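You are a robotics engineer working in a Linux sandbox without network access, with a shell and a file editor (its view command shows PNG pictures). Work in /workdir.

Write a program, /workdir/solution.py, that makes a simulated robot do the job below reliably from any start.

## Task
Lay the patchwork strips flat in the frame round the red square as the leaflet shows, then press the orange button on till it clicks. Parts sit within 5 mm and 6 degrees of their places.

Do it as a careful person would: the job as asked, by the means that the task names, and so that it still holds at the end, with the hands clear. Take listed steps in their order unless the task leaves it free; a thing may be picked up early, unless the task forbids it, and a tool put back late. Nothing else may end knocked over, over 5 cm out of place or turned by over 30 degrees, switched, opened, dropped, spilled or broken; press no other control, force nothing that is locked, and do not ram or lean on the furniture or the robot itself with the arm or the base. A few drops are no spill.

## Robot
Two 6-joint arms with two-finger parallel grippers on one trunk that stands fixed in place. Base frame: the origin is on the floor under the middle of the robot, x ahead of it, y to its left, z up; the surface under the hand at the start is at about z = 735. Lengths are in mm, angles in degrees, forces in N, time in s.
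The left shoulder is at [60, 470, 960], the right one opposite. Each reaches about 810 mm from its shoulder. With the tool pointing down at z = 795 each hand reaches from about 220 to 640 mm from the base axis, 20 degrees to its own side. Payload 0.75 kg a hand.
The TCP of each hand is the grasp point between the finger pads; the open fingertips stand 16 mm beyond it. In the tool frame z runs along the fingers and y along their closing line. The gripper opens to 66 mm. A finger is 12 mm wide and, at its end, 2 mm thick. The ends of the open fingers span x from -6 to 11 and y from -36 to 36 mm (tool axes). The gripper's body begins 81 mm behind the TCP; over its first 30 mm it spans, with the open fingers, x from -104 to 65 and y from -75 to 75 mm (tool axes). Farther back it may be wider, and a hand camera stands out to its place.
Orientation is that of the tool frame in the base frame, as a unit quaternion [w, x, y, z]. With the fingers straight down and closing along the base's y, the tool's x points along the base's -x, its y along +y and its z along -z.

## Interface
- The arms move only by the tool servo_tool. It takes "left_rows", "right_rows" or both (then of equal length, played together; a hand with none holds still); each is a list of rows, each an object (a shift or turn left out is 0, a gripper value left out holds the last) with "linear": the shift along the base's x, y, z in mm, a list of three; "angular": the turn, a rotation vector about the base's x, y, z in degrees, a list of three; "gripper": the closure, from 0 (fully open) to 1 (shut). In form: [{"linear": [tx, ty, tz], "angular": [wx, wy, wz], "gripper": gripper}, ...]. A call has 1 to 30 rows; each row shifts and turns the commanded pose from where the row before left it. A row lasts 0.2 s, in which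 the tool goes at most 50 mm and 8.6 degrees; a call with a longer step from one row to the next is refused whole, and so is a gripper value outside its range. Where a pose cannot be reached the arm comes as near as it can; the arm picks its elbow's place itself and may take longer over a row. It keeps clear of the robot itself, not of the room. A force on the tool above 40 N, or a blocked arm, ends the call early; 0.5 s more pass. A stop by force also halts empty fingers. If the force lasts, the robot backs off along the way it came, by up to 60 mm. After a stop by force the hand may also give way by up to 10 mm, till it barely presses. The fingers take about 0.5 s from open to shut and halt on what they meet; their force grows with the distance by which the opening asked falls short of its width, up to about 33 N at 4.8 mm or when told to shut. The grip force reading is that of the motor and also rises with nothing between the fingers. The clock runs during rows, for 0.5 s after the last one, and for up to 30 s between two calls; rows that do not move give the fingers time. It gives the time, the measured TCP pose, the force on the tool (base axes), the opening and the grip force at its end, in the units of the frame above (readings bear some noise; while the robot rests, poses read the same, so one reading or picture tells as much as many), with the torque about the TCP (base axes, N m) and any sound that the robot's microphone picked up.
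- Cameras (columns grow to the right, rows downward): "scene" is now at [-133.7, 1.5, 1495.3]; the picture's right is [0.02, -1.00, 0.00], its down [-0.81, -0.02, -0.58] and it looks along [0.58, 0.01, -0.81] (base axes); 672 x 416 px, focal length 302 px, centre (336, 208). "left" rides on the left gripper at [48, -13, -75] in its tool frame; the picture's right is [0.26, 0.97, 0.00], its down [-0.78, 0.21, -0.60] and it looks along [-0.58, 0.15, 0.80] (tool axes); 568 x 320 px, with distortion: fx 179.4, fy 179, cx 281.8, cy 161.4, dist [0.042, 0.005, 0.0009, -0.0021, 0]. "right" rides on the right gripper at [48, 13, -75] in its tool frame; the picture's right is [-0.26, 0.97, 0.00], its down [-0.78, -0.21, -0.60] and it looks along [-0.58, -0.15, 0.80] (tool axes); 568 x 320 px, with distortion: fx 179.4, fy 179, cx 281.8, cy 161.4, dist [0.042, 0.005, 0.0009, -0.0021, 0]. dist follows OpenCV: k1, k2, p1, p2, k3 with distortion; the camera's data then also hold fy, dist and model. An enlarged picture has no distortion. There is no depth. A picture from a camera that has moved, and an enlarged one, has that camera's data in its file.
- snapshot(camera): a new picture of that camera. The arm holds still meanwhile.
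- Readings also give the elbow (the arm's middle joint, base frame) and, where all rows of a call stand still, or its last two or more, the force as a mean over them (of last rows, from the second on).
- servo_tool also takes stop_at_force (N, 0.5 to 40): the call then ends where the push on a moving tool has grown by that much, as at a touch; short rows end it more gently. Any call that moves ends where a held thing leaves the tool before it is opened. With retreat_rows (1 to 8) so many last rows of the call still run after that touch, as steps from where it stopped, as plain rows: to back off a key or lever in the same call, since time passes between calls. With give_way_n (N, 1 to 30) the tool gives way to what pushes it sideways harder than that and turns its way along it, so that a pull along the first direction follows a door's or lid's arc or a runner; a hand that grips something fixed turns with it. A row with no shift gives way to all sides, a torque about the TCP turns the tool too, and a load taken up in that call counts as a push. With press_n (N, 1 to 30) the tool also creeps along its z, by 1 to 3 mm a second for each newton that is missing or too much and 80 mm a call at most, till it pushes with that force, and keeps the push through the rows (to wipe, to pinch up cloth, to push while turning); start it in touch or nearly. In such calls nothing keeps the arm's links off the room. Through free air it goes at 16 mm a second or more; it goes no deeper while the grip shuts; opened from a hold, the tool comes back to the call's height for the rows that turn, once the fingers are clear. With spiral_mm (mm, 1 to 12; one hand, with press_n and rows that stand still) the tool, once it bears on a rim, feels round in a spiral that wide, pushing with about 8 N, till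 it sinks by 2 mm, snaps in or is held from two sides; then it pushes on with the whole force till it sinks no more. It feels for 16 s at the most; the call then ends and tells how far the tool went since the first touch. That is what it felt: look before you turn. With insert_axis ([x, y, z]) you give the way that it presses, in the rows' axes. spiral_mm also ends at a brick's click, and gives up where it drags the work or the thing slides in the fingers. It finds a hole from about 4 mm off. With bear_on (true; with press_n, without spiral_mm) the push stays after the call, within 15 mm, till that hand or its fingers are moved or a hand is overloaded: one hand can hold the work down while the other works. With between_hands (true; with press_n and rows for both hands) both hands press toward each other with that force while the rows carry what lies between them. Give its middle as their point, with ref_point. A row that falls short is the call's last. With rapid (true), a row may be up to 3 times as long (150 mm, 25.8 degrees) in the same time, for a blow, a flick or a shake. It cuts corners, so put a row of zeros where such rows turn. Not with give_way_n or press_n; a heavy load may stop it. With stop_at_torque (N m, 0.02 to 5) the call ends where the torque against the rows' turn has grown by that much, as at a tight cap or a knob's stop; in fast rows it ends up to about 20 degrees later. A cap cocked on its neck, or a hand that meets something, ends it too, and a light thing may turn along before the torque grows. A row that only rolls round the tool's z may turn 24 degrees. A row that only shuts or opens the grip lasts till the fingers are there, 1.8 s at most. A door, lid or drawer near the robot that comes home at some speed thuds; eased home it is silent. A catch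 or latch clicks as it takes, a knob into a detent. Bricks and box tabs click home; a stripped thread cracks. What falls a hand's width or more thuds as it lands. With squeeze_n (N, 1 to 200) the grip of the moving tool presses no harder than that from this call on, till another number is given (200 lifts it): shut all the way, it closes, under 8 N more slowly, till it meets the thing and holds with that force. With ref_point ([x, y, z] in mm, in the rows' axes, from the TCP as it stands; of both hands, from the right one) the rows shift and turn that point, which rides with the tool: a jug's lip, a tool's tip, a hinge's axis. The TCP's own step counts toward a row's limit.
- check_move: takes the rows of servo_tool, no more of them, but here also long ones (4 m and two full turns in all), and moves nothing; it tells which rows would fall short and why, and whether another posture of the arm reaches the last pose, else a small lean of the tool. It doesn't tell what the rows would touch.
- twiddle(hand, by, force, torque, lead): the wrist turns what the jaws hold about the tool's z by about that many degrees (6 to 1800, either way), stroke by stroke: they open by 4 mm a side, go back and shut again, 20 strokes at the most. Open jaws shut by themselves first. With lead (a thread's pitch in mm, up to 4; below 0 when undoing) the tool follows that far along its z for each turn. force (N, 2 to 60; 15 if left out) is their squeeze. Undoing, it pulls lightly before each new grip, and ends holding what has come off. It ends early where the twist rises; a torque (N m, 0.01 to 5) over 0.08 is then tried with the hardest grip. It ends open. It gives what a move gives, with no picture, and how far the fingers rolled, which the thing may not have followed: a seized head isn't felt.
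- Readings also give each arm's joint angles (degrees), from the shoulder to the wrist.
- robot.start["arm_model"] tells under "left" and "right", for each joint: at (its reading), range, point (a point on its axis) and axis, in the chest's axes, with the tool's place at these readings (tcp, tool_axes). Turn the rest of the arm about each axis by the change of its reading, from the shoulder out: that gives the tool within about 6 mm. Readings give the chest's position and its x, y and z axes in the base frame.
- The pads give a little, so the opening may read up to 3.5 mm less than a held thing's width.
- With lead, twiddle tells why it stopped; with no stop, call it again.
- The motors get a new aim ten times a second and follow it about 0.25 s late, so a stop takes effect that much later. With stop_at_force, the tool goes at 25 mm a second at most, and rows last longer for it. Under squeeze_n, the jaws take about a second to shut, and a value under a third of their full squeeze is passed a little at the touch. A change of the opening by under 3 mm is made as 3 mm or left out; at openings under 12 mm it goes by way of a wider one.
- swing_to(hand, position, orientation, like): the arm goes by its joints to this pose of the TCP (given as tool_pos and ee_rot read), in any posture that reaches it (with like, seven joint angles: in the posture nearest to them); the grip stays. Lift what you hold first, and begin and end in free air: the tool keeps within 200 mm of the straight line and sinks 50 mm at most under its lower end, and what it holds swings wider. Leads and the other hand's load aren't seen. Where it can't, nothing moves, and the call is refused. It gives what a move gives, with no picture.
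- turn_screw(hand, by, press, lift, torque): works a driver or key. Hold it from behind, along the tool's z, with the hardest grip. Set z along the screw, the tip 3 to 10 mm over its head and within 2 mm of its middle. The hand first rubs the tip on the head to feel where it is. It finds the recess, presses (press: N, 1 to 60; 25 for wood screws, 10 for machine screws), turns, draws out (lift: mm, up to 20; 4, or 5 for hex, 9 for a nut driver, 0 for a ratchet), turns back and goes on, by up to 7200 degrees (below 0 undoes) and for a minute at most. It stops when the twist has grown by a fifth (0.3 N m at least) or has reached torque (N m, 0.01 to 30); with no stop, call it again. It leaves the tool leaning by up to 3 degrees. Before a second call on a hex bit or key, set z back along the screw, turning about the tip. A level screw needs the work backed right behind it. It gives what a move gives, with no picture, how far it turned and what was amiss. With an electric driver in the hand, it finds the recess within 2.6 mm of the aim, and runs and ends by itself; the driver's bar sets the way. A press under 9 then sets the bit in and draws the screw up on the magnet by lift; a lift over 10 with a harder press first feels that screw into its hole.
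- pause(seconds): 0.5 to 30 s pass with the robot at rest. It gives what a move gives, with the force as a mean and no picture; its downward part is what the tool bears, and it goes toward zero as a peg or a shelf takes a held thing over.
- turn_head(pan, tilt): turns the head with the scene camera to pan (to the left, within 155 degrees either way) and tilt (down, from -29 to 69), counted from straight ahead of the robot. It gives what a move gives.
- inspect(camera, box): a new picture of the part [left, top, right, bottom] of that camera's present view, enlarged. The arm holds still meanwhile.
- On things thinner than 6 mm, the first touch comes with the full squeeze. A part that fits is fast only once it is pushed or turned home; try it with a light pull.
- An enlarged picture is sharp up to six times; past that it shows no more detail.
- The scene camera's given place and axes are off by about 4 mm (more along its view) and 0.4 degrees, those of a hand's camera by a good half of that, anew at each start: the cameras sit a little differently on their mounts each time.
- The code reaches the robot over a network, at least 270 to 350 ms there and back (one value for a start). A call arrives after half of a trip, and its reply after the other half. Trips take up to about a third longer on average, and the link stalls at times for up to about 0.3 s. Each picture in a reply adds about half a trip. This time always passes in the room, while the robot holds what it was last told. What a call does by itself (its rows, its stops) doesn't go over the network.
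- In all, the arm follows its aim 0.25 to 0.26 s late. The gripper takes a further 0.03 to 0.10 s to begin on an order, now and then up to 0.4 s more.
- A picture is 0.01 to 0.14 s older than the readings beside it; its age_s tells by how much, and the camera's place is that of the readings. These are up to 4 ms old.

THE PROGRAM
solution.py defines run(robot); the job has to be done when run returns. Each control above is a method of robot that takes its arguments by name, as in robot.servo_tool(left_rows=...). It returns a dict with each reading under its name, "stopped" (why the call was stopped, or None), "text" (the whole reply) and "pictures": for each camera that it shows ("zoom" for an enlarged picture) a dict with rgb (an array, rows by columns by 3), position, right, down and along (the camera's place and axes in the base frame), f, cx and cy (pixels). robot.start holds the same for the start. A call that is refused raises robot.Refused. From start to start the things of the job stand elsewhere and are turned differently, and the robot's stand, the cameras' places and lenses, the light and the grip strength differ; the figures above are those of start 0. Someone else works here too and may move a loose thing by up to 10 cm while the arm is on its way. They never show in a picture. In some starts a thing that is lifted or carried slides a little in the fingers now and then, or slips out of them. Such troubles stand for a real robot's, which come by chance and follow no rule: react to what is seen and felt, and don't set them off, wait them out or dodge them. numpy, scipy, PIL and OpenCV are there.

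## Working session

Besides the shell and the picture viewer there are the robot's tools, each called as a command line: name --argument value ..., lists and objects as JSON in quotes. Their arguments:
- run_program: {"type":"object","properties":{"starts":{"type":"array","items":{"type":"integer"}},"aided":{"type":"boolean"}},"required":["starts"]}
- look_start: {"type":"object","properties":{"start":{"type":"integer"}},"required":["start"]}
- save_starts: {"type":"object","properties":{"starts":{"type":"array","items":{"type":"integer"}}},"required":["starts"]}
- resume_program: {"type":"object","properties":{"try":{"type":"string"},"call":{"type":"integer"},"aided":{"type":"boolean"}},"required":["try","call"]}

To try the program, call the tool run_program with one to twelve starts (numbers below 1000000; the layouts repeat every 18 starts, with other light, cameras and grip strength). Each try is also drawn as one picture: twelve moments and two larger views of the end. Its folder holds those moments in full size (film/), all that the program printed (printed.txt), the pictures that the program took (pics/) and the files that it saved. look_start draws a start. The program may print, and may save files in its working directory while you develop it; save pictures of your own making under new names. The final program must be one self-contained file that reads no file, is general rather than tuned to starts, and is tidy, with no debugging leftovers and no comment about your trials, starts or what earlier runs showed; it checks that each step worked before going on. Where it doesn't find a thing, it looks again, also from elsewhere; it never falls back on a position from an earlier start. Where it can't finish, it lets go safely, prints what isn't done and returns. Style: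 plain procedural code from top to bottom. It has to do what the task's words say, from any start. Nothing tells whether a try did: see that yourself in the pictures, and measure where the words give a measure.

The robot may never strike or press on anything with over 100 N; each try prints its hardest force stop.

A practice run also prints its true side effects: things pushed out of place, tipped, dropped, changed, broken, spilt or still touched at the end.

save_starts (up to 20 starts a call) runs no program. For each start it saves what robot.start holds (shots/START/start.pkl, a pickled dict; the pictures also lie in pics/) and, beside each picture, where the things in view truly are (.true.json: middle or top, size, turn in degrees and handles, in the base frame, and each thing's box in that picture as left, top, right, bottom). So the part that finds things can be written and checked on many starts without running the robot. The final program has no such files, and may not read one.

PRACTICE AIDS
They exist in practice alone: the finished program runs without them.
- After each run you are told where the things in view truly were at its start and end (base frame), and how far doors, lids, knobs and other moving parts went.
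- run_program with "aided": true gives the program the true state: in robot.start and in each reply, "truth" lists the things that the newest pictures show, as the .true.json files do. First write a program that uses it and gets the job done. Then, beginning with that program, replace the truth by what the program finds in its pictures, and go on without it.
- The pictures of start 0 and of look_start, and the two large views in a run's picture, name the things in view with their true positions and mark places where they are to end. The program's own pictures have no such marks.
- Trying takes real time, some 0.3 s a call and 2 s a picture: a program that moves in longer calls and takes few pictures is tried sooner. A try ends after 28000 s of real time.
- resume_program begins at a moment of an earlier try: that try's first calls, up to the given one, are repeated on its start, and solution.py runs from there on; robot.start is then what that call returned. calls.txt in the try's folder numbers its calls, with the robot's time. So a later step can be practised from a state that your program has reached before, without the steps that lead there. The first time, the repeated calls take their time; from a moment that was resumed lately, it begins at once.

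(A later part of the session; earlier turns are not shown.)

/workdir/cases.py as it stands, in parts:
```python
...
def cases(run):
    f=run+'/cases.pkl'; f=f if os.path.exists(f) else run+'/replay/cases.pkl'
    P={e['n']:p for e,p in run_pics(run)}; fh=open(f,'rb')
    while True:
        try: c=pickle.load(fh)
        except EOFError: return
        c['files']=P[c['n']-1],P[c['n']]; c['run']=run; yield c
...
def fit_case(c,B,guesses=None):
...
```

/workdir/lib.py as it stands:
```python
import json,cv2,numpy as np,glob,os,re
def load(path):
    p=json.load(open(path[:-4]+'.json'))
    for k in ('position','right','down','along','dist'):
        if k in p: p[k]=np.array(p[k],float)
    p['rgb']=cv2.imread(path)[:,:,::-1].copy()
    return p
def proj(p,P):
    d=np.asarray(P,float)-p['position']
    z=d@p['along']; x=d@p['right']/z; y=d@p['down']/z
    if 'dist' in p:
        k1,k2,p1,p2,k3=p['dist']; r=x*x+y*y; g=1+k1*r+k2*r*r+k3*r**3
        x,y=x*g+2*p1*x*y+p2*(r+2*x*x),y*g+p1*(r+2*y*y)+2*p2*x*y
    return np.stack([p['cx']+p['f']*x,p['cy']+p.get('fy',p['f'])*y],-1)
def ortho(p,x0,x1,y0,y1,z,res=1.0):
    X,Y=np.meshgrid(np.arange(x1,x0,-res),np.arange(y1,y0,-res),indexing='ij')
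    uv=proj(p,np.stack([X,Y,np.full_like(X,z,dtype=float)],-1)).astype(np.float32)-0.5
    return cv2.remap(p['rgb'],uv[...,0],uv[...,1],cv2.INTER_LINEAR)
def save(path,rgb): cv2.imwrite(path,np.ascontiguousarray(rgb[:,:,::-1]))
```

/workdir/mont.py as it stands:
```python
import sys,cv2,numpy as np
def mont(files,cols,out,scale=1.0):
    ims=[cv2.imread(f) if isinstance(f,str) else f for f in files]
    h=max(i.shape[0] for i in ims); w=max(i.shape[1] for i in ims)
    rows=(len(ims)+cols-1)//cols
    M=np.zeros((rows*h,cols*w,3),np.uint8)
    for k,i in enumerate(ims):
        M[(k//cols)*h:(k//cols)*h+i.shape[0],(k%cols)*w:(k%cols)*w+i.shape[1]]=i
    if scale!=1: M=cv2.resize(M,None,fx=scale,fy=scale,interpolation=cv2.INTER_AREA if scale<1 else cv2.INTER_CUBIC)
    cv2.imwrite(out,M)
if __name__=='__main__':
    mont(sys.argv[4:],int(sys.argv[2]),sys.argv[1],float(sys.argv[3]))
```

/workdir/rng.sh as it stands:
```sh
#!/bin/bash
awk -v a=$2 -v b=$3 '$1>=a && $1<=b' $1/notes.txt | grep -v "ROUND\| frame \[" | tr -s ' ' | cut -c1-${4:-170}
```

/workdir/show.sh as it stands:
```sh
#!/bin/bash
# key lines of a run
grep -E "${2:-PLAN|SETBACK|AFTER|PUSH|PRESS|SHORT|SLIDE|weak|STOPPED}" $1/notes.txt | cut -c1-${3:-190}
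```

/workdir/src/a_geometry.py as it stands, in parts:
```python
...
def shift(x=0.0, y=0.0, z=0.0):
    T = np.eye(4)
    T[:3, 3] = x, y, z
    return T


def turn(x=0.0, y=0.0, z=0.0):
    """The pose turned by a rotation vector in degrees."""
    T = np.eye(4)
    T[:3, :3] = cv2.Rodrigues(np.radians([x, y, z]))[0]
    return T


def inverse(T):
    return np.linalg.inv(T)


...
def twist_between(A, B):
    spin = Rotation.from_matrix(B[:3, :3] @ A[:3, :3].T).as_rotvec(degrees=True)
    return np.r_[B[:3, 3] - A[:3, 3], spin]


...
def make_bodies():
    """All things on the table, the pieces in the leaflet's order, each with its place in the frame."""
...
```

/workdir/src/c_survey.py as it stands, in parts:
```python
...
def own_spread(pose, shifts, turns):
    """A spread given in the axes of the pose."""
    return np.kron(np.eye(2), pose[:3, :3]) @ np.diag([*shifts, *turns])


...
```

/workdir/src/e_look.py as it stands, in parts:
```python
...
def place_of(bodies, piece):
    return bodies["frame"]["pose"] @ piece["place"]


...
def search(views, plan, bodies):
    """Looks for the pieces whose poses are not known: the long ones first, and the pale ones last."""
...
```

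```bash
cd /workdir && ./rng.sh runs/024_start9 890 912 150; python3 - <<'E'
import pickle,numpy as np
np.set_printoptions(precision=1,suppress=True,linewidth=200)
log={e['n']:e for e in pickle.load(open('/workdir/runs/024_start9/log.pkl','rb'))}
for n in range(898,910):
    e=log[n]
    if e['name']=='servo_tool':
        rows=e['kw']['right_rows']; print(n,len(rows),np.sum([r['linear'] for r in rows],0),np.array(e['out']['right_joint angles']),np.array(e['out']['right_tool_pos']),np.array(e['out']['right_contact_force']))
E
./show.sh runs/024_start9 "SLIDE|slid|STAND" 175 | head; grep ROUND runs/024_start9/notes.txt | cut -c1-50 | sed -n '1p;8p'
```

```text
890 found yellow 160 mm strip [ 489. -337.3 749. ] True 0.89 [0.9 1.3] ERR [ 1.6 -0.4 0. ] yaw -0.1 tilt 0/0
890 PLAN yellow 160 mm strip right frame cost 1.56 direct 1.56 grip [32.8 0. 28. ] slant 0 roll 0 [551.3 -13.7]
890 travel 14 0.0
893 look [-0. -0.4 0.1 0. -0.2 0. ] marks 0.84/30 fing 0.94/9 piece 0.95/35 0.79/54 g 0 [0.85, 0.9] [ 0. 0.3 0. 0. 0. -0. ] ERR [ 1.6 -0.2 0. ] yaw -0
894 miss [ 0.9 0.9 -0.2 0.1 0.1 -0. ] -0.7
896 look [ 0.2 0.1 -0. 0. -0. -0. ] marks 0.82/33 fing 0.92/9 piece 0.93/32 0.80/56 g 0 [0.85, 0.93] [ 0. -0. 0. 0. 0. -0.] ERR [ 1.6 -0.2 0. ] yaw -0
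897 miss [ 0. 0.1 1.2 0. -0.1 -0.2] -0.7
898 shut 18.5 depth 5.83
899 miss [ 2. 1. -2.8 0. -0. -0.1] -2.4
899 travel 27 0.31
903 look [-0.6 0.1 -0.5 -0.1 0.6 0. ] marks 0.78/264 fing 0.59/22 piece 0.84/22 0.74/49 g 0 [0.77, 0.78] [-0.1 0. -0.2 -0.4 0.2 0.1] ERR [-0.8 1. -0.1
904 miss [ 0.2 -0.7 -10.4 -0.5 1.1 -0.1] 11.4
905 miss [-1.3 -1.1 -9.9 -0.5 0.7 -0. ] 2.9
906 miss [ -1.6 -1.1 -10.2 -0.6 0.5 0.4] 3.9
907 miss [ -1.4 -0.8 -10.2 -0.4 0.7 -0.2] 2.9
908 miss [-2.3 -1. -8.2 -0.5 0.6 0.3] -0.3
908 SETBACK the hand does not get where it should
909 miss [ -2.5 -0.9 -12.4 -0.7 0.9 -0.1] -2.5
909 travel 27 0.0
912 miss [0.7 0.3 3.5 0.2 0.1 0.1] -0.9
898 3 [0. 0. 0.] [ 32.   46.4   0.   81.  -24.6  69.1 -48.9] [ 482.7 -297.2  763.3] [ 1.3  0.5 -0.1]
899 9 [ 0.3  0.1 44.7] [ 32.   42.1   0.   80.1 -23.8  73.9 -51.2] [ 484.7 -296.2  804.5] [ 2.1  1.6 -2.4]
900 30 [ 68.6 253.9  -8.4] [ 33.6  69.    0.   25.6  25.3  71.7 117.2] [556.  -43.2 811.9] [0.6 0.  3.1]
901 1 [ 2.4  0.4 13.9] [ 33.6  68.1   0.   22.6  25.   73.7 118.2] [560.7 -40.2 839.2] [-26.7 -18.7   6.4]
904 10 [ -5.2  -2.2 -41.9] [ 33.7  67.4   0.   34.3  26.9  63.4 113.2] [555.  -43.4 784.6] [ 7.5  4.8 11.4]
905 6 [0.3 1.  8.3] [ 33.7  66.3   0.   36.6  27.1  62.1 112.5] [553.5 -43.8 785.1] [-14.2  -9.2   2.9]
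906 6 [0.8 0.7 5.1] [ 33.7  66.3   0.   36.7  27.2  62.1 112. ] [553.2 -43.8 784.8] [10.1  6.2  3.9]
907 6 [1.1 1.3 5.9] [ 33.8  66.2   0.   37.   27.2  61.7 112.5] [553.4 -43.5 784.8] [15.5  8.4  2.9]
908 6 [0.9 0.4 4.1] [ 33.8  65.9   0.   37.2  27.1  62.  112.2] [552.5 -43.7 786.8] [-13.9  -9.1  -0.3]
909 7 [-2.2 -1.2 20.4] [ 33.8  64.7   0.   36.5  26.5  64.5 113.7] [550.  -44.6 800.7] [14.9  9.3 -2.5]
96 SLIDE -111.29
96 STAND right [ 351.   -13.5  766.4 -179.7   18.     0. ] 0.38
106       slid [-4.8  0.5 -1.9 -0.1 -0.5  0.1] [-1.3 -2.6 -1.8]
113 SLIDE -72.04
113 STAND right [ 352.2  -13.4  766.6 -179.9   12.     0. ] 0.12
121       slid [ 7.5 -0.3  3.8  0.8 -1.3 -0.4] [9.1 8.1 1.5]
223 STAND right [469.6 -58.7 771.1 -90.7   6.    0. ] 0.04
244 STAND right [430.1 -41.9 771.  134.3   0.    0. ] 0.01
265 STAND right [498.8 -12.8 769.9 179.3  30.    0. ] 1.08
9 ROUND frame [562.4 -12.4] 0.29 
192 ROUND frame [460.5 -14.7] -0.68 re40(-0.8 -0.3
```

```bash
cd /workdir && ./show.sh runs/024_start8 "PLAN|SETBACK|SLIDE|found|look.*piece" 215 | sed -n '/^354/,$p' | tr -s ' ' | head -16; ls runs/024_start8 | head -5; ls runs/024_start8/film | head -3
```

```text
354 PLAN yellow 100 mm strip left mat cost 4.98 direct inf grip [ -4.6 180. 7. ] slant 0 roll 0 [380. 371.5]
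357 look [ 0.2 -0.4 -0.4 0.1 -0.5 -0.3] marks 0.67/216 fing 0.70/28 piece 0.93/26 0.88/40 g 0 [0.9, 0.9, 0.59] [-0.8 -0.1 1.1 -0.6 1.5 -0.5] ERR [-1. -0.7 -0.3] yaw -0.1 tilt 6/6
361 look [ 0.2 -0.4 0.1 0. 0.2 -0.1] marks 0.69/132 fing 0.75/29 piece 0.95/26 0.87/32 g 0 [0.91, 0.87, 0.72] [-0.2 -0. 0.2 -0.1 0.3 -0.1] ERR [-1.2 -0.7 -0.1] yaw -0.1 tilt 6/6
367 look [-1.1 -2.7 2.2 -0. -0.1 -0.1] marks 0.77/52 fing 0.62/17 piece 0.84/17 0.85/18 g 0 [0.84, 0.85] [-0.1 -0. -0.1 -0.1 0. 0.3] ERR [-3.4 -2.3 2.7] yaw 0.3 tilt 2/2
375 found yellow 100 mm strip [379.6 372.1 752.2] False 0.72 [1.] ERR [-3.3 -1.7 3.2] yaw 0.4 tilt 3/0
375 PLAN yellow 100 mm strip left mat cost 4.83 direct inf grip [4.6 0. 7. ] slant 0 roll 0 [380. 371.5]
378 look [ 0.9 0.7 -2.3 0.4 -0.2 0. ] marks 0.83/71 fing 0.45/24 piece 0.90/26 0.95/24 g 0 [0.92, 0.95, 0.66] [ 1.8 0.8 -3.2 -2.7 -0.4 -0. ] ERR [-1.6 -0.8 0. ] yaw 0.4 tilt 0/0
381 look [ 0.1 0.3 -0.7 0.1 -0. -0.1] marks 0.80/41 fing 0.64/24 piece 0.91/26 0.93/20 g 0 [0.92, 0.94] [0.1 0. 0. 0. 0. 0. ] ERR [-1.4 -0.8 0. ] yaw 0.5 tilt 0/0
387 look [-0.9 -0.2 1.6 -0.3 -0.2 -0.1] marks 0.76/61 fing 0.47/17 piece 0.79/18 0.89/16 g 0 [0.84, 0.82] [ 0.2 0.1 -0.1 0. -0.3 -0.3] ERR [-2.7 -1.7 1.8] yaw -0.2 tilt 1/0
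395 found yellow 100 mm strip [377.8 371.2 752. ] False 0.67 [1.] ERR [-3.1 -1.6 3. ] yaw 0.5 tilt 4/0
395 PLAN yellow 100 mm strip left mat cost 4.83 direct inf grip [4.6 0. 7. ] slant 0 roll 0 [380. 371.5]
398 look [ 0.7 -0.1 -1.6 0.3 0.1 0.2] marks 0.81/70 fing 0.40/24 piece 0.91/26 0.94/26 g 0 [0.92, 0.94, 0.7] [ 1.8 0.6 -3. -3.6 -0.7 -0.2] ERR [-1.3 -1. 0. ] yaw 0.3 tilt 0/0
401 look [ 0. 0.2 -0.2 0.1 0. -0. ] marks 0.83/44 fing 0.62/23 piece 0.93/26 0.96/21 g 0 [0.94, 0.96] [0. 0. 0. 0. 0. 0.1] ERR [-1.3 -1. 0. ] yaw 0.4 tilt 0/0
407 look [-0.7 -0.3 2.4 -0.3 -0.2 -0.1] marks 0.78/53 fing 0.54/17 piece 0.79/18 0.85/15 g 0 [0.82, 0.81] [ 0.3 0.1 -0.2 0.1 -0.4 -0.1] ERR [-2.6 -2.3 2.5] yaw -0.1 tilt 0/0
415 found yellow 100 mm strip [379.2 370.9 752.4] False 0.79 [1.1] ERR [-3.7 -1.8 3.4] yaw 0.8 tilt 1/0
415 PLAN yellow 100 mm strip left mat cost 4.82 direct inf grip [4.6 0. 7. ] slant 0 roll 0 [380. 371.5]
calls.txt
cases.pkl
film
film.png
log.pkl
00_0s.png
01_49s.png
02_94s.png
```

```bash
cd /workdir && cat > t27.py <<'E'
import sys,re,numpy as np
D=[]
for run in sys.argv[1:]:
    L=open(run+'/notes.txt').read().splitlines()
    for i,l in enumerate(L):
        if ' AFTER ' in l and 'strip' in l:
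            k=next(x for x in L[i::-1] if ' look ' in x)
            m=re.search(r'piece (\S+) (\S+) g (\d) \[(.*?)\]',k); s=list(map(float,m[4].split(',')))
            e=re.search(r'ERR \[(.*?)\].*tilt (\d+)/(\d+)',k)
            D.append((run[9:],l.split()[0],' '.join(l.split()[2:4]),m[1],m[2],int(m[3]),s,e and int(e[3])))
F=[d for d in D if d[7] is not None and d[7]<2]
print(len(F),'flat: support pct',np.percentile([d[6][0] for d in F],[0,2,10,50,90]).round(2),'loose-flat',np.percentile([d[6][1]-d[6][0] for d in F],[10,50,90,98,100]).round(2),'side-flat',np.percentile([d[6][2]-d[6][0] for d in F],[10,50,90,98,100]).round(2))
for d in F:
    if d[6][1]-d[6][0]>.11: print('  F',*d)
for d in D:
    if d[7] is None or d[7]>=2: print(*d)
E
python3 t27.py runs/024_start{1,2,3,5,6,8,9,10,11}
```

```text
121 flat: support pct [0.21 0.46 0.74 0.87 0.93] loose-flat [0.   0.04 0.1  0.19 0.34] side-flat [-0.38 -0.21 -0.02  0.13  0.24]
  F start10 149 yellow 40 0.57/14 0.84/6 1 [0.46, 0.65, 0.53] 0
  F start10 171 yellow 40 0.66/23 0.00/0 1 [0.45, 0.66, 0.67] 0
  F start10 191 yellow 40 0.58/15 0.67/7 0 [0.61, 0.79, 0.78] 0
  F start10 845 yellow 160 0.60/37 0.66/32 0 [0.63, 0.75, 0.64] 0
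  F start10 1066 teal 160 0.63/36 0.48/41 1 [0.21, 0.55, 0.45] 0
  F start11 470 white 140 0.84/31 0.69/22 0 [0.78, 0.91, 0.66] 0
  F start11 521 blue 140 0.81/31 0.69/37 0 [0.74, 0.88, 0.56] 0
start1 644 cream 180 0.67/36 0.76/14 0 [0.69, 0.86, 0.54] 3
start1 674 purple 180 0.90/39 0.73/26 0 [0.83, 0.91, 0.74] None
start1 702 green 200 0.95/36 0.92/31 1 [0.65, 0.93, 0.62] None
start1 721 green 200 0.93/26 0.84/39 0 [0.87, 0.91, 0.75] None
start2 435 yellow 100 0.85/26 0.00/0 2 [0.33, 0.51, 0.85] 90
start2 454 yellow 100 0.81/23 0.90/32 2 [0.47, 0.53, 0.86] 90
start2 495 yellow 100 0.83/32 0.89/26 2 [0.39, 0.43, 0.85] 90
start2 551 yellow 100 0.87/26 0.70/4 2 [0.53, 0.46, 0.85] 90
start2 650 yellow 100 0.85/26 0.84/26 0 [0.85, 0.86, 0.88] 180
start2 714 purple 120 0.62/26 0.00/0 0 [0.62, 0.78, 0.73] 9
start2 735 purple 120 0.87/18 0.94/15 2 [0.45, 0.51, 0.9] 90
start2 770 purple 120 0.96/30 0.92/34 2 [0.45, 0.51, 0.94] 90
start2 813 purple 120 0.96/17 0.91/25 2 [0.48, 0.71, 0.93] 90
start2 849 purple 120 0.96/30 0.90/33 2 [0.43, 0.5, 0.93] 90
start2 895 purple 120 0.94/21 0.95/23 2 [0.48, 0.65, 0.94] 90
start3 719 purple 180 0.72/35 0.79/31 0 [0.75, 0.89, 0.62] None
start3 748 green 200 0.60/37 0.92/31 0 [0.75, 0.93, 0.63] None
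start5 652 purple 180 0.68/35 0.63/33 0 [0.65, 0.79, 0.71] None
start5 684 green 200 0.61/38 0.75/15 0 [0.65, 0.79, 0.54] None
start5 775 purple 180 0.75/16 0.78/21 0 [0.77, 0.91, 0.73] None
start6 683 purple 180 0.81/35 0.73/32 0 [0.77, 0.9, 0.59] None
start6 716 green 200 0.60/37 0.73/14 0 [0.64, 0.68, 0.57] None
start10 569 pink 120 0.93/29 0.76/17 1 [0.47, 0.87, 0.82] 9
start10 588 pink 120 0.67/19 0.90/28 1 [0.37, 0.8, 0.8] 8
start10 622 pink 120 0.99/17 0.92/16 1 [0.38, 0.96, 0.9] 90
start10 927 purple 180 0.72/35 0.79/32 0 [0.75, 0.87, 0.58] None
start10 975 green 200 0.88/38 0.91/12 1 [0.51, 0.89, 0.72] None
start10 994 green 200 0.96/48 0.88/14 0 [0.94, 0.96, 0.6] None
start11 685 purple 180 0.61/34 0.73/30 0 [0.66, 0.78, 0.64] None
start11 715 green 200 0.91/39 0.00/0 1 [0.68, 0.91, 0.52] None
start11 733 green 200 0.90/19 0.68/39 0 [0.75, 0.77, 0.5] None
```

```bash
cd /workdir && cat cases.py; cat dev.py | head -50; ls runs/024_start2/pics | sed -n '150,160p'
```

```text
from dev import *
import os
def cases(run):
    f=run+'/cases.pkl'; f=f if os.path.exists(f) else run+'/replay/cases.pkl'
    P={e['n']:p for e,p in run_pics(run)}; fh=open(f,'rb')
    while True:
        try: c=pickle.load(fh)
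        except EOFError: return
        c['files']=P[c['n']-1],P[c['n']]; c['run']=run; yield c
def setup(c,B):
    for k,(p,s) in c['poses'].items(): B[k].update(pose=p,sure=s)
    return [dict(c[k],rgb=load(f)['rgb'].astype(np.float32)) for k,f in zip(('near','far'),c['files'])]
def fit_case(c,B,guesses=None):
    near,far=setup(c,B); piece=B[c['piece']]; tool=c['tool']; origin=tool[:3,3]
    hand, still = c['doubt'] * np.diag([2, 2, 2, 0.7, 0.7, 0.7]), np.zeros((6, 6))
    marks = [(near, body, np.c_[-hand, still]) for body in located(B, but=piece) if body["sure"]]
    marks.append((dict(far, covers=far["covers"][::2]), fingertips(c, tool), np.c_[hand, still]))
    fits=[]
    for pose,spread,favour in guesses or c['guesses']:
        own = np.c_[hand if c["held"] else still, recentred(spread, pose, origin)]
        links = [(near, dict(piece, pose=pose), own - np.c_[hand, still]),(far, dict(piece, pose=pose), own)]
        u,t = fit_edges(marks + links, located(B), origin)
        fits.append(dict(tool=moved(tool, hand @ u[:6]),pose=about(origin, own @ u) @ pose,marks=support(t[:len(marks)]),support=support(t[-2:]),favour=favour,nfar=len(t[-1])))
    return fits
import glob,pickle,re,json,time,sys
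import lib
from lib import load,save
from mont import mont
for _f in sorted(glob.glob('/workdir/src/[a-y]_*.py')): exec(compile(open(_f).read(),_f,'exec'))
np.set_printoptions(precision=2,suppress=True,linewidth=200)
def truth_bodies(things):
    B=[]
    for t in things:
        c=t['name'].split()[0]; s=t['size']
        if c=='patchwork': B.append(dict(name='frame',colour='brown',solids=frame_solids(),pose=shift(*t['centre'][:2],MAT_Z)@turn(z=t['yaw']+90),tilt=0))
        elif c=='orange': pass
        else: B.append(dict(name=f'{c} {int(s[0])}',colour=c,size=np.array(s),cloth=True,solids=[block(s,1.5)],pose=shift(*t['centre'])@turn(z=t['yaw']),tilt=t['tilt']))
    return B
def shot_truth(s):
    T={}
    for c in ['scene','left','right']:
        for t in json.load(open(f'/workdir/shots/{s%18}/pics/000_{c}.true.json'))['things']: T[(t['name'],tuple(t['size']))]=t
    return list(T.values())
def draw(view,bodies,k=2,occl=True,gamma=.7):
    im=cv2.resize((255*(view['rgb']/255)**gamma).astype(np.uint8),None,fx=k,fy=k,interpolation=cv2.INTER_CUBIC)
    eye=view['pose'][:3,3]
    for b in bodies:
        m,h,n,cr=outline(eye,b); rim=~cr
        ok=~hidden(eye,m,[o for o in bodies if o is not b]+(view['covers'] if not any(b is c for c in view['covers']) else []),2.5) if occl else np.ones(len(m),bool)
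        A=(project(view,m-h*.6)+.5)*k-.5; B=(project(view,m+h*.6)+.5)*k-.5
        for a,c,r in zip(A[ok],B[ok],rim[ok]):
            if abs(a).max()<4000 and abs(c).max()<4000: cv2.line(im,tuple((a*16).astype(int)),tuple((c*16).astype(int)),(0,255,255) if r else (255,0,255),1,cv2.LINE_AA,4)
    return im[:,:,::-1]
import kin
def tool_T(r,h):
    p,R=kin.pose(r,h); T=shift(*p); T[:3,:3]=R; return T
def run_pics(run):
    L=[e for e in pickle.load(open(f'{run}/log.pkl','rb')) if e['name'] in('snapshot','inspect')]
    fs=sorted(glob.glob(f'{run}/pics/*.png'),key=lambda f:int(f.split('/')[-1].split('_')[0]))[3:]
    return list(zip(L,fs))
185_right.png
186_zoom.json
186_zoom.png
195_right.json
195_right.png
196_zoom.json
196_zoom.png
208_right.json
208_right.png
209_zoom.json
209_zoom.png
```

```bash
cd /workdir && cat > t28.py <<'E'
from cases import *
for run in sys.argv[1:]:
    after={int(l.split()[0]) for l in open(run+'/notes.txt') if ' AFTER ' in l}
    for c in cases(run):
        B=make_bodies()
        if c['n'] in after and B[c['piece']]['ring']==4:
            f=fit_case(c,B,c['guesses'][:2]); P=place_of(B,B[c['piece']])
            print(run[9:],c['n'],c['piece'][:10],*[(round(x['support'],2),twist_between(np.eye(4),inverse(P)@x['pose']).round(1)) for x in f],c['truth'] and (c['truth']['centre'][2],c['truth']['tilt']))
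E
(python3 t28.py runs/024_start{1,3,5} > o1.txt &  python3 t28.py runs/024_start{6,10,11} > o2.txt; wait); cat o1.txt o2.txt | sed 's/np.float64//g; s/array//g' | tr -s ' '
python3 - <<'E'
import sys; sys.path.insert(0,'/workdir')
from cases import *
ims=[]
for c in cases('runs/024_start2'):
    if c['piece']=='yellow 100 mm strip' and c['held'] and c['doubt']<1 or c['piece']=='yellow 100 mm strip' and c['n'] in (409,410,411,412,650):
        print(c['n'],c['truth'] and c['truth']['tilt'],c['files'])
E
```

```text
start1 593 yellow 160 ((0.65), ([ 1.2, -1.5, 0. , 0. , 0. , 0.2])) ((0.73), ([ 1.5, -0.9, -1.2, 2.3, 0.2, -0. ])) (756.0, 0)
start1 644 cream 180 ((0.69), ([-0.2, -0.1, 0. , 0. , 0. , 0.1])) ((0.86), ([-0.2, -0. , 2.5, -1.6, 1.6, -0. ])) (760.0, 3)
start1 674 purple 180 ((0.83), ([1.5, 0.5, 0. , 0. , 0. , 0.2])) ((0.91), ([ 1.4, 0.6, 1.1, -2.9, -0.5, 0.4])) None
start1 702 green 200 ((0.65), ([-0.3, -0.1, 0. , 0. , 0. , 0. ])) ((0.93), ([ 0.1, -0.8, 3. , -1.5, -2.2, 0.2])) None
start1 721 green 200 ((0.87), ([-0.3, -0.5, 0. , 0. , 0. , -0.1])) ((0.91), ([-0.1, -0.3, 0.1, 2.5, -0.2, -0.1])) None
start3 642 yellow 160 ((0.69), ([ 0.7, -0.1, 0. , 0. , 0. , -0.1])) ((0.75), ([ 0.7, 0.3, -0.4, 2.4, -0.1, -0.1])) (756.0, 0)
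start3 691 cream 180 ((0.84), ([ 1.5, 0.6, 0. , 0. , 0. , -0.4])) ((0.85), ([ 1.5, 0.2, 0.1, -3.9, 0.3, -0.4])) (756.0, 0)
start3 719 purple 180 ((0.75), ([1.9, 0.3, 0. , 0. , 0. , 0.3])) ((0.89), ([ 1.9, 0.6, 1.6, -3.1, 0.7, 0.1])) None
start3 748 green 200 ((0.75), ([-0. , 0.1, 0. , 0. , 0. , -0. ])) ((0.93), ([-0.1, 0.1, 3.7, 2.4, -1.9, 0. ])) None
start5 571 yellow 160 ((0.79), ([ 0.3, -0.5, 0. , 0. , 0. , -0.5])) ((0.83), ([ 0.4, -0.2, -0.6, 0.1, 0.1, -0.5])) (756.0, 0)
start5 622 cream 180 ((0.92), ([ 1.2, 0.3, 0. , 0. , 0. , -0.1])) ((0.85), ([ 0.7, 0.2, 1.8, -0.9, 0. , 0.1])) (756.0, 0)
start5 652 purple 180 ((0.65), ([ 1.6, 0.5, 0. , 0. , 0. , -0. ])) ((0.79), ([ 1.7, 0.2, 0.6, -6. , 0.1, -0. ])) None
start5 684 green 200 ((0.65), ([1.8, 0.1, 0. , 0. , 0. , 0. ])) ((0.79), ([ 2. , 0.7, 2.8, 5.7, -1.6, -0.1])) None
start5 775 purple 180 ((0.77), ([-0.1, 0.3, 0. , 0. , 0. , -0.3])) ((0.91), ([-0.2, 0.1, 0.8, -3.7, 0.1, -0.3])) None
start6 583 yellow 160 ((0.65), ([ 0.5, -1.5, 0. , 0. , 0. , 0.1])) ((0.72), ([ 0.7, -1.1, -1.3, 1.8, 0.2, -0.1])) (756.0, 0)
start6 633 cream 180 ((0.89), ([ 0.2, -0.7, 0. , 0. , 0. , -0.4])) ((0.92), ([ 0.4, -0.5, 0.4, 3.7, -0.2, -0.5])) (756.0, 0)
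start6 683 purple 180 ((0.77), ([ 1.3, 0.2, 0. , 0. , 0. , -0.2])) ((0.9), ([ 1.4, 0.3, 1.6, -4.2, -0. , -0.2])) None
start6 716 green 200 ((0.64), ([1.9, 0.1, 0. , 0. , 0. , 0.1])) ((0.68), ([ 2.2, -0.2, 2.2, 0.6, -1.4, -0.3])) None
start10 845 yellow 160 ((0.63), ([-0.9, -0.4, 0. , 0. , 0. , -0.2])) ((0.75), ([-0.9, 0.4, -1. , 3.3, 0. , -0.3])) (756.0, 0)
start10 894 cream 180 ((0.95), ([ 0. , -0.3, 0. , 0. , 0. , 0. ])) ((0.98), ([ 0.1, -0.3, 0.6, 1.7, -0.4, -0.1])) (756.0, 0)
start10 927 purple 180 ((0.75), ([ 0. , 0.2, 0. , 0. , 0. , -0. ])) ((0.87), ([ 0.1, 0.1, 0.7, -3.6, 0.3, -0.2])) None
start10 975 green 200 ((0.51), ([ 0.3, 0.2, 0. , 0. , 0. , -0.3])) ((0.89), ([-1.3, 0.6, 5.5, 0.2, 1.3, 0.3])) None
start10 994 green 200 ((0.94), ([-1.1, -0.4, 0. , 0. , 0. , -0.1])) ((0.96), ([-1.3, -0.3, 0.5, 1.5, -0.2, -0.2])) None
start11 585 yellow 160 ((0.73), ([-0.1, -1.2, 0. , 0. , 0. , 0.4])) ((0.82), ([ 0.1, -0.9, -1.1, -1.2, -0. , 0.1])) (756.0, 0)
start11 636 cream 180 ((0.82), ([ 1.1, 0.8, 0. , 0. , 0. , -0. ])) ((0.69), ([ 1.5, 1.2, 0.3, 10.1, 0.8, 0.3])) (756.0, 0)
start11 685 purple 180 ((0.66), ([-0.2, 1.4, 0. , 0. , 0. , -0.5])) ((0.78), ([ 0.3, 1.9, 1.7, -1. , -0.4, -0. ])) None
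start11 715 green 200 ((0.68), ([-0.3, -0.1, 0. , 0. , 0. , -0.3])) ((0.91), ([ 0.9, 0.4, 3.1, 0.7, -0.8, -0.3])) None
start11 733 green 200 ((0.75), ([-0.8, -0.4, 0. , 0. , 0. , -0.3])) ((0.77), ([ 0.3, 0.1, -1.1, 3.1, -0.5, -0.3])) None
410 0 ('runs/024_start2/pics/457_right.png', 'runs/024_start2/pics/458_zoom.png')
423 0 ('runs/024_start2/pics/470_right.png', 'runs/024_start2/pics/471_zoom.png')
540 90 ('runs/024_start2/pics/592_right.png', 'runs/024_start2/pics/593_zoom.png')
640 180 ('runs/024_start2/pics/695_right.png', 'runs/024_start2/pics/696_zoom.png')
650 180 ('runs/024_start2/pics/706_right.png', 'runs/024_start2/pics/707_zoom.png')
```

```bash
cd /workdir && P=runs/024_start2/pics; python3 mont.py m.png 2 1.5 $P/470_right.png $P/592_right.png $P/695_right.png $P/707_zoom.png
```

```text
(no output)
```

View /workdir/m.png

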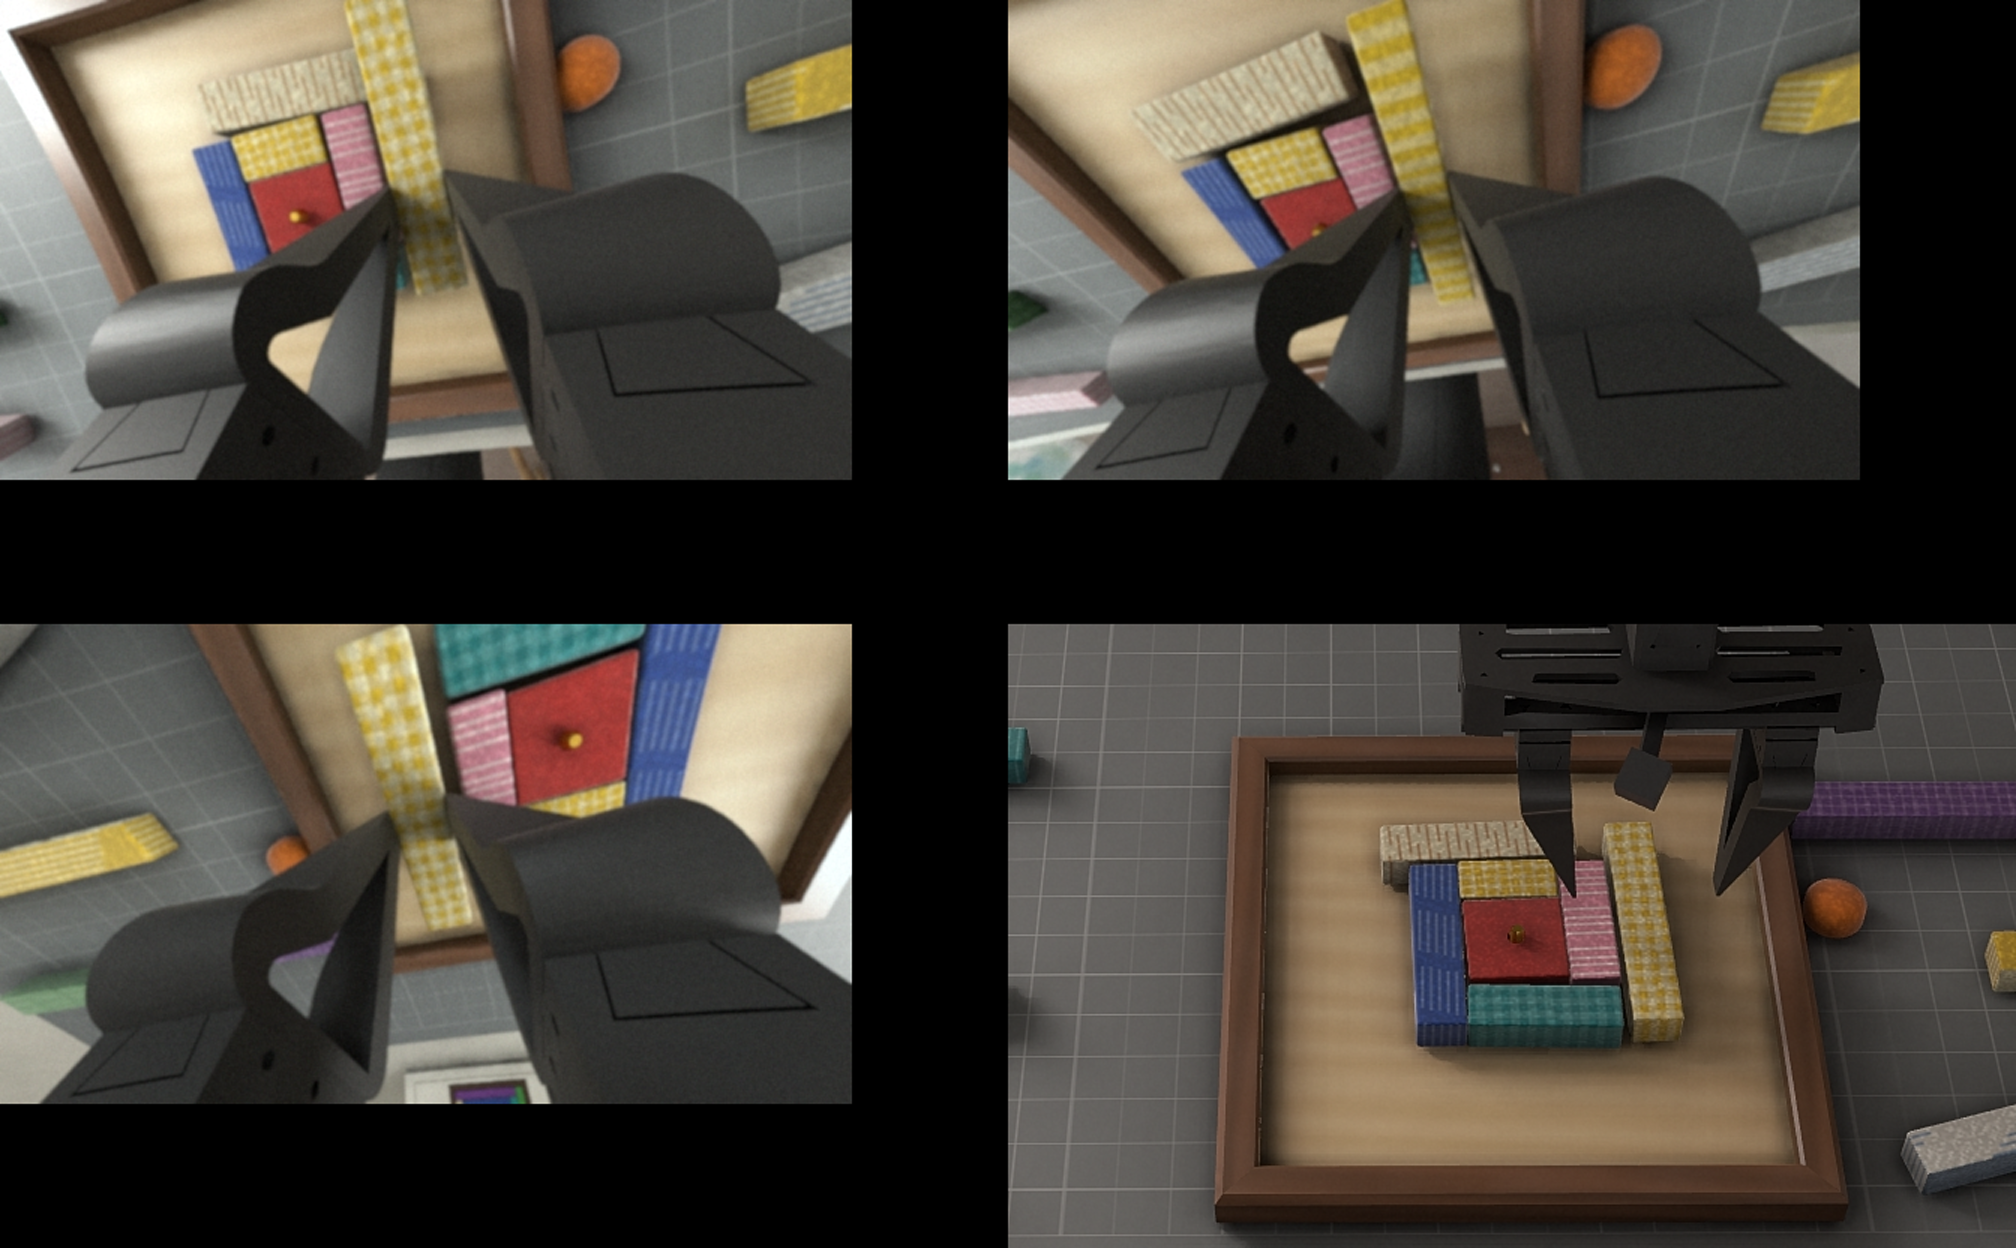

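```bash
cd /workdir && cat > t29.py <<'E'
from cases import *
for run in sys.argv[1:]:
    after={int(l.split()[0]) for l in open(run+'/notes.txt') if ' AFTER ' in l}
    for c in cases(run):
        B=make_bodies()
        if c['n'] in after and B[c['piece']]['ring']==4:
            L=B[c['piece']]['size'][0]; flat,sp,_=c['guesses'][0]
            G=[(flat,sp,0)]+[(flat@shift(z=3.7)@turn(y=s*np.degrees(7.4/L)),sp,0) for s in (-1,1)]
            sp2=own_spread(flat,[2,2,0.6],[2,0,0.5+100/L])
            G+=[(p,sp2,0) for p,_,_ in G]
            f=fit_case(c,B,G)
            print(run[9:],c['n'],c['piece'][:10],np.array([x['support'] for x in f]),np.array([x['marks'] for x in f]),c['truth'] and (c['truth']['centre'][2],c['truth']['tilt']))
E
(python3 t29.py runs/024_start{1,3,5} > o1.txt &  python3 t29.py runs/024_start{6,10,11} > o2.txt; wait); cat o1.txt o2.txt | tr -s ' '
```

```text
start1 593 yellow 160 [0.65 0.59 0.56 0.68 0.57 0.56] [0.64 0.63 0.64 0.64 0.63 0.64] (756.0, 0)
start1 644 cream 180 [0.69 0.64 0.88 0.7 0.64 0.89] [0.69 0.69 0.7 0.69 0.69 0.7 ] (760.0, 3)
start1 674 purple 180 [0.83 0.68 0.78 0.86 0.68 0.79] [0.58 0.58 0.6 0.58 0.58 0.6 ] None
start1 702 green 200 [0.65 0.84 0.74 0.67 0.85 0.76] [0.73 0.73 0.73 0.73 0.73 0.73] None
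start1 721 green 200 [0.87 0.79 0.69 0.88 0.8 0.71] [0.83 0.82 0.82 0.83 0.82 0.82] None
start3 642 yellow 160 [0.69 0.56 0.56 0.73 0.59 0.54] [0.73 0.73 0.72 0.73 0.73 0.72] (756.0, 0)
start3 691 cream 180 [0.84 0.67 0.8 0.84 0.66 0.8 ] [0.7 0.7 0.7 0.7 0.7 0.7] (756.0, 0)
start3 719 purple 180 [0.75 0.66 0.67 0.79 0.68 0.67] [0.66 0.67 0.68 0.66 0.67 0.67] None
start3 748 green 200 [0.75 0.89 0.83 0.76 0.9 0.83] [0.69 0.69 0.69 0.69 0.69 0.69] None
start5 571 yellow 160 [0.79 0.68 0.64 0.82 0.69 0.68] [0.68 0.68 0.68 0.69 0.68 0.68] (756.0, 0)
start5 622 cream 180 [0.92 0.85 0.92 0.93 0.85 0.92] [0.67 0.67 0.67 0.67 0.67 0.67] (756.0, 0)
start5 652 purple 180 [0.65 0.61 0.64 0.72 0.63 0.65] [0.72 0.72 0.72 0.72 0.72 0.72] None
start5 684 green 200 [0.65 0.79 0.65 0.65 0.8 0.65] [0.66 0.65 0.65 0.66 0.65 0.65] None
start5 775 purple 180 [0.77 0.64 0.64 0.84 0.66 0.71] [0.67 0.67 0.66 0.66 0.67 0.66] None
start6 583 yellow 160 [0.65 0.57 0.56 0.7 0.58 0.56] [0.68 0.69 0.67 0.68 0.68 0.67] (756.0, 0)
start6 633 cream 180 [0.89 0.67 0.74 0.88 0.69 0.76] [0.68 0.65 0.66 0.68 0.65 0.66] (756.0, 0)
start6 683 purple 180 [0.77 0.67 0.7 0.81 0.69 0.71] [0.64 0.64 0.64 0.64 0.64 0.64] None
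start6 716 green 200 [0.64 0.72 0.53 0.63 0.72 0.55] [0.65 0.65 0.65 0.65 0.65 0.65] None
start10 845 yellow 160 [0.63 0.63 0.55 0.72 0.63 0.58] [0.69 0.69 0.68 0.69 0.7 0.69] (756.0, 0)
start10 894 cream 180 [0.95 0.73 0.66 0.95 0.75 0.67] [0.65 0.65 0.66 0.65 0.65 0.66] (756.0, 0)
start10 927 purple 180 [0.75 0.68 0.66 0.82 0.69 0.68] [0.7 0.69 0.69 0.7 0.69 0.69] None
start10 975 green 200 [0.51 0.66 0.77 0.53 0.67 0.79] [0.72 0.72 0.72 0.72 0.72 0.72] None
start10 994 green 200 [0.94 0.84 0.88 0.95 0.84 0.88] [0.82 0.82 0.83 0.82 0.82 0.83] None
start11 585 yellow 160 [0.73 0.6 0.6 0.79 0.61 0.59] [0.7 0.7 0.7 0.7 0.7 0.7] (756.0, 0)
start11 636 cream 180 [0.82 0.78 0.87 0.83 0.78 0.86] [0.71 0.71 0.71 0.71 0.71 0.71] (756.0, 0)
start11 685 purple 180 [0.66 0.58 0.67 0.72 0.59 0.67] [0.64 0.66 0.66 0.65 0.66 0.66] None
start11 715 green 200 [0.68 0.89 0.77 0.69 0.92 0.77] [0.64 0.64 0.64 0.64 0.64 0.64] None
start11 733 green 200 [0.75 0.48 0.64 0.75 0.49 0.64] [0.79 0.79 0.79 0.79 0.78 0.79] None
```

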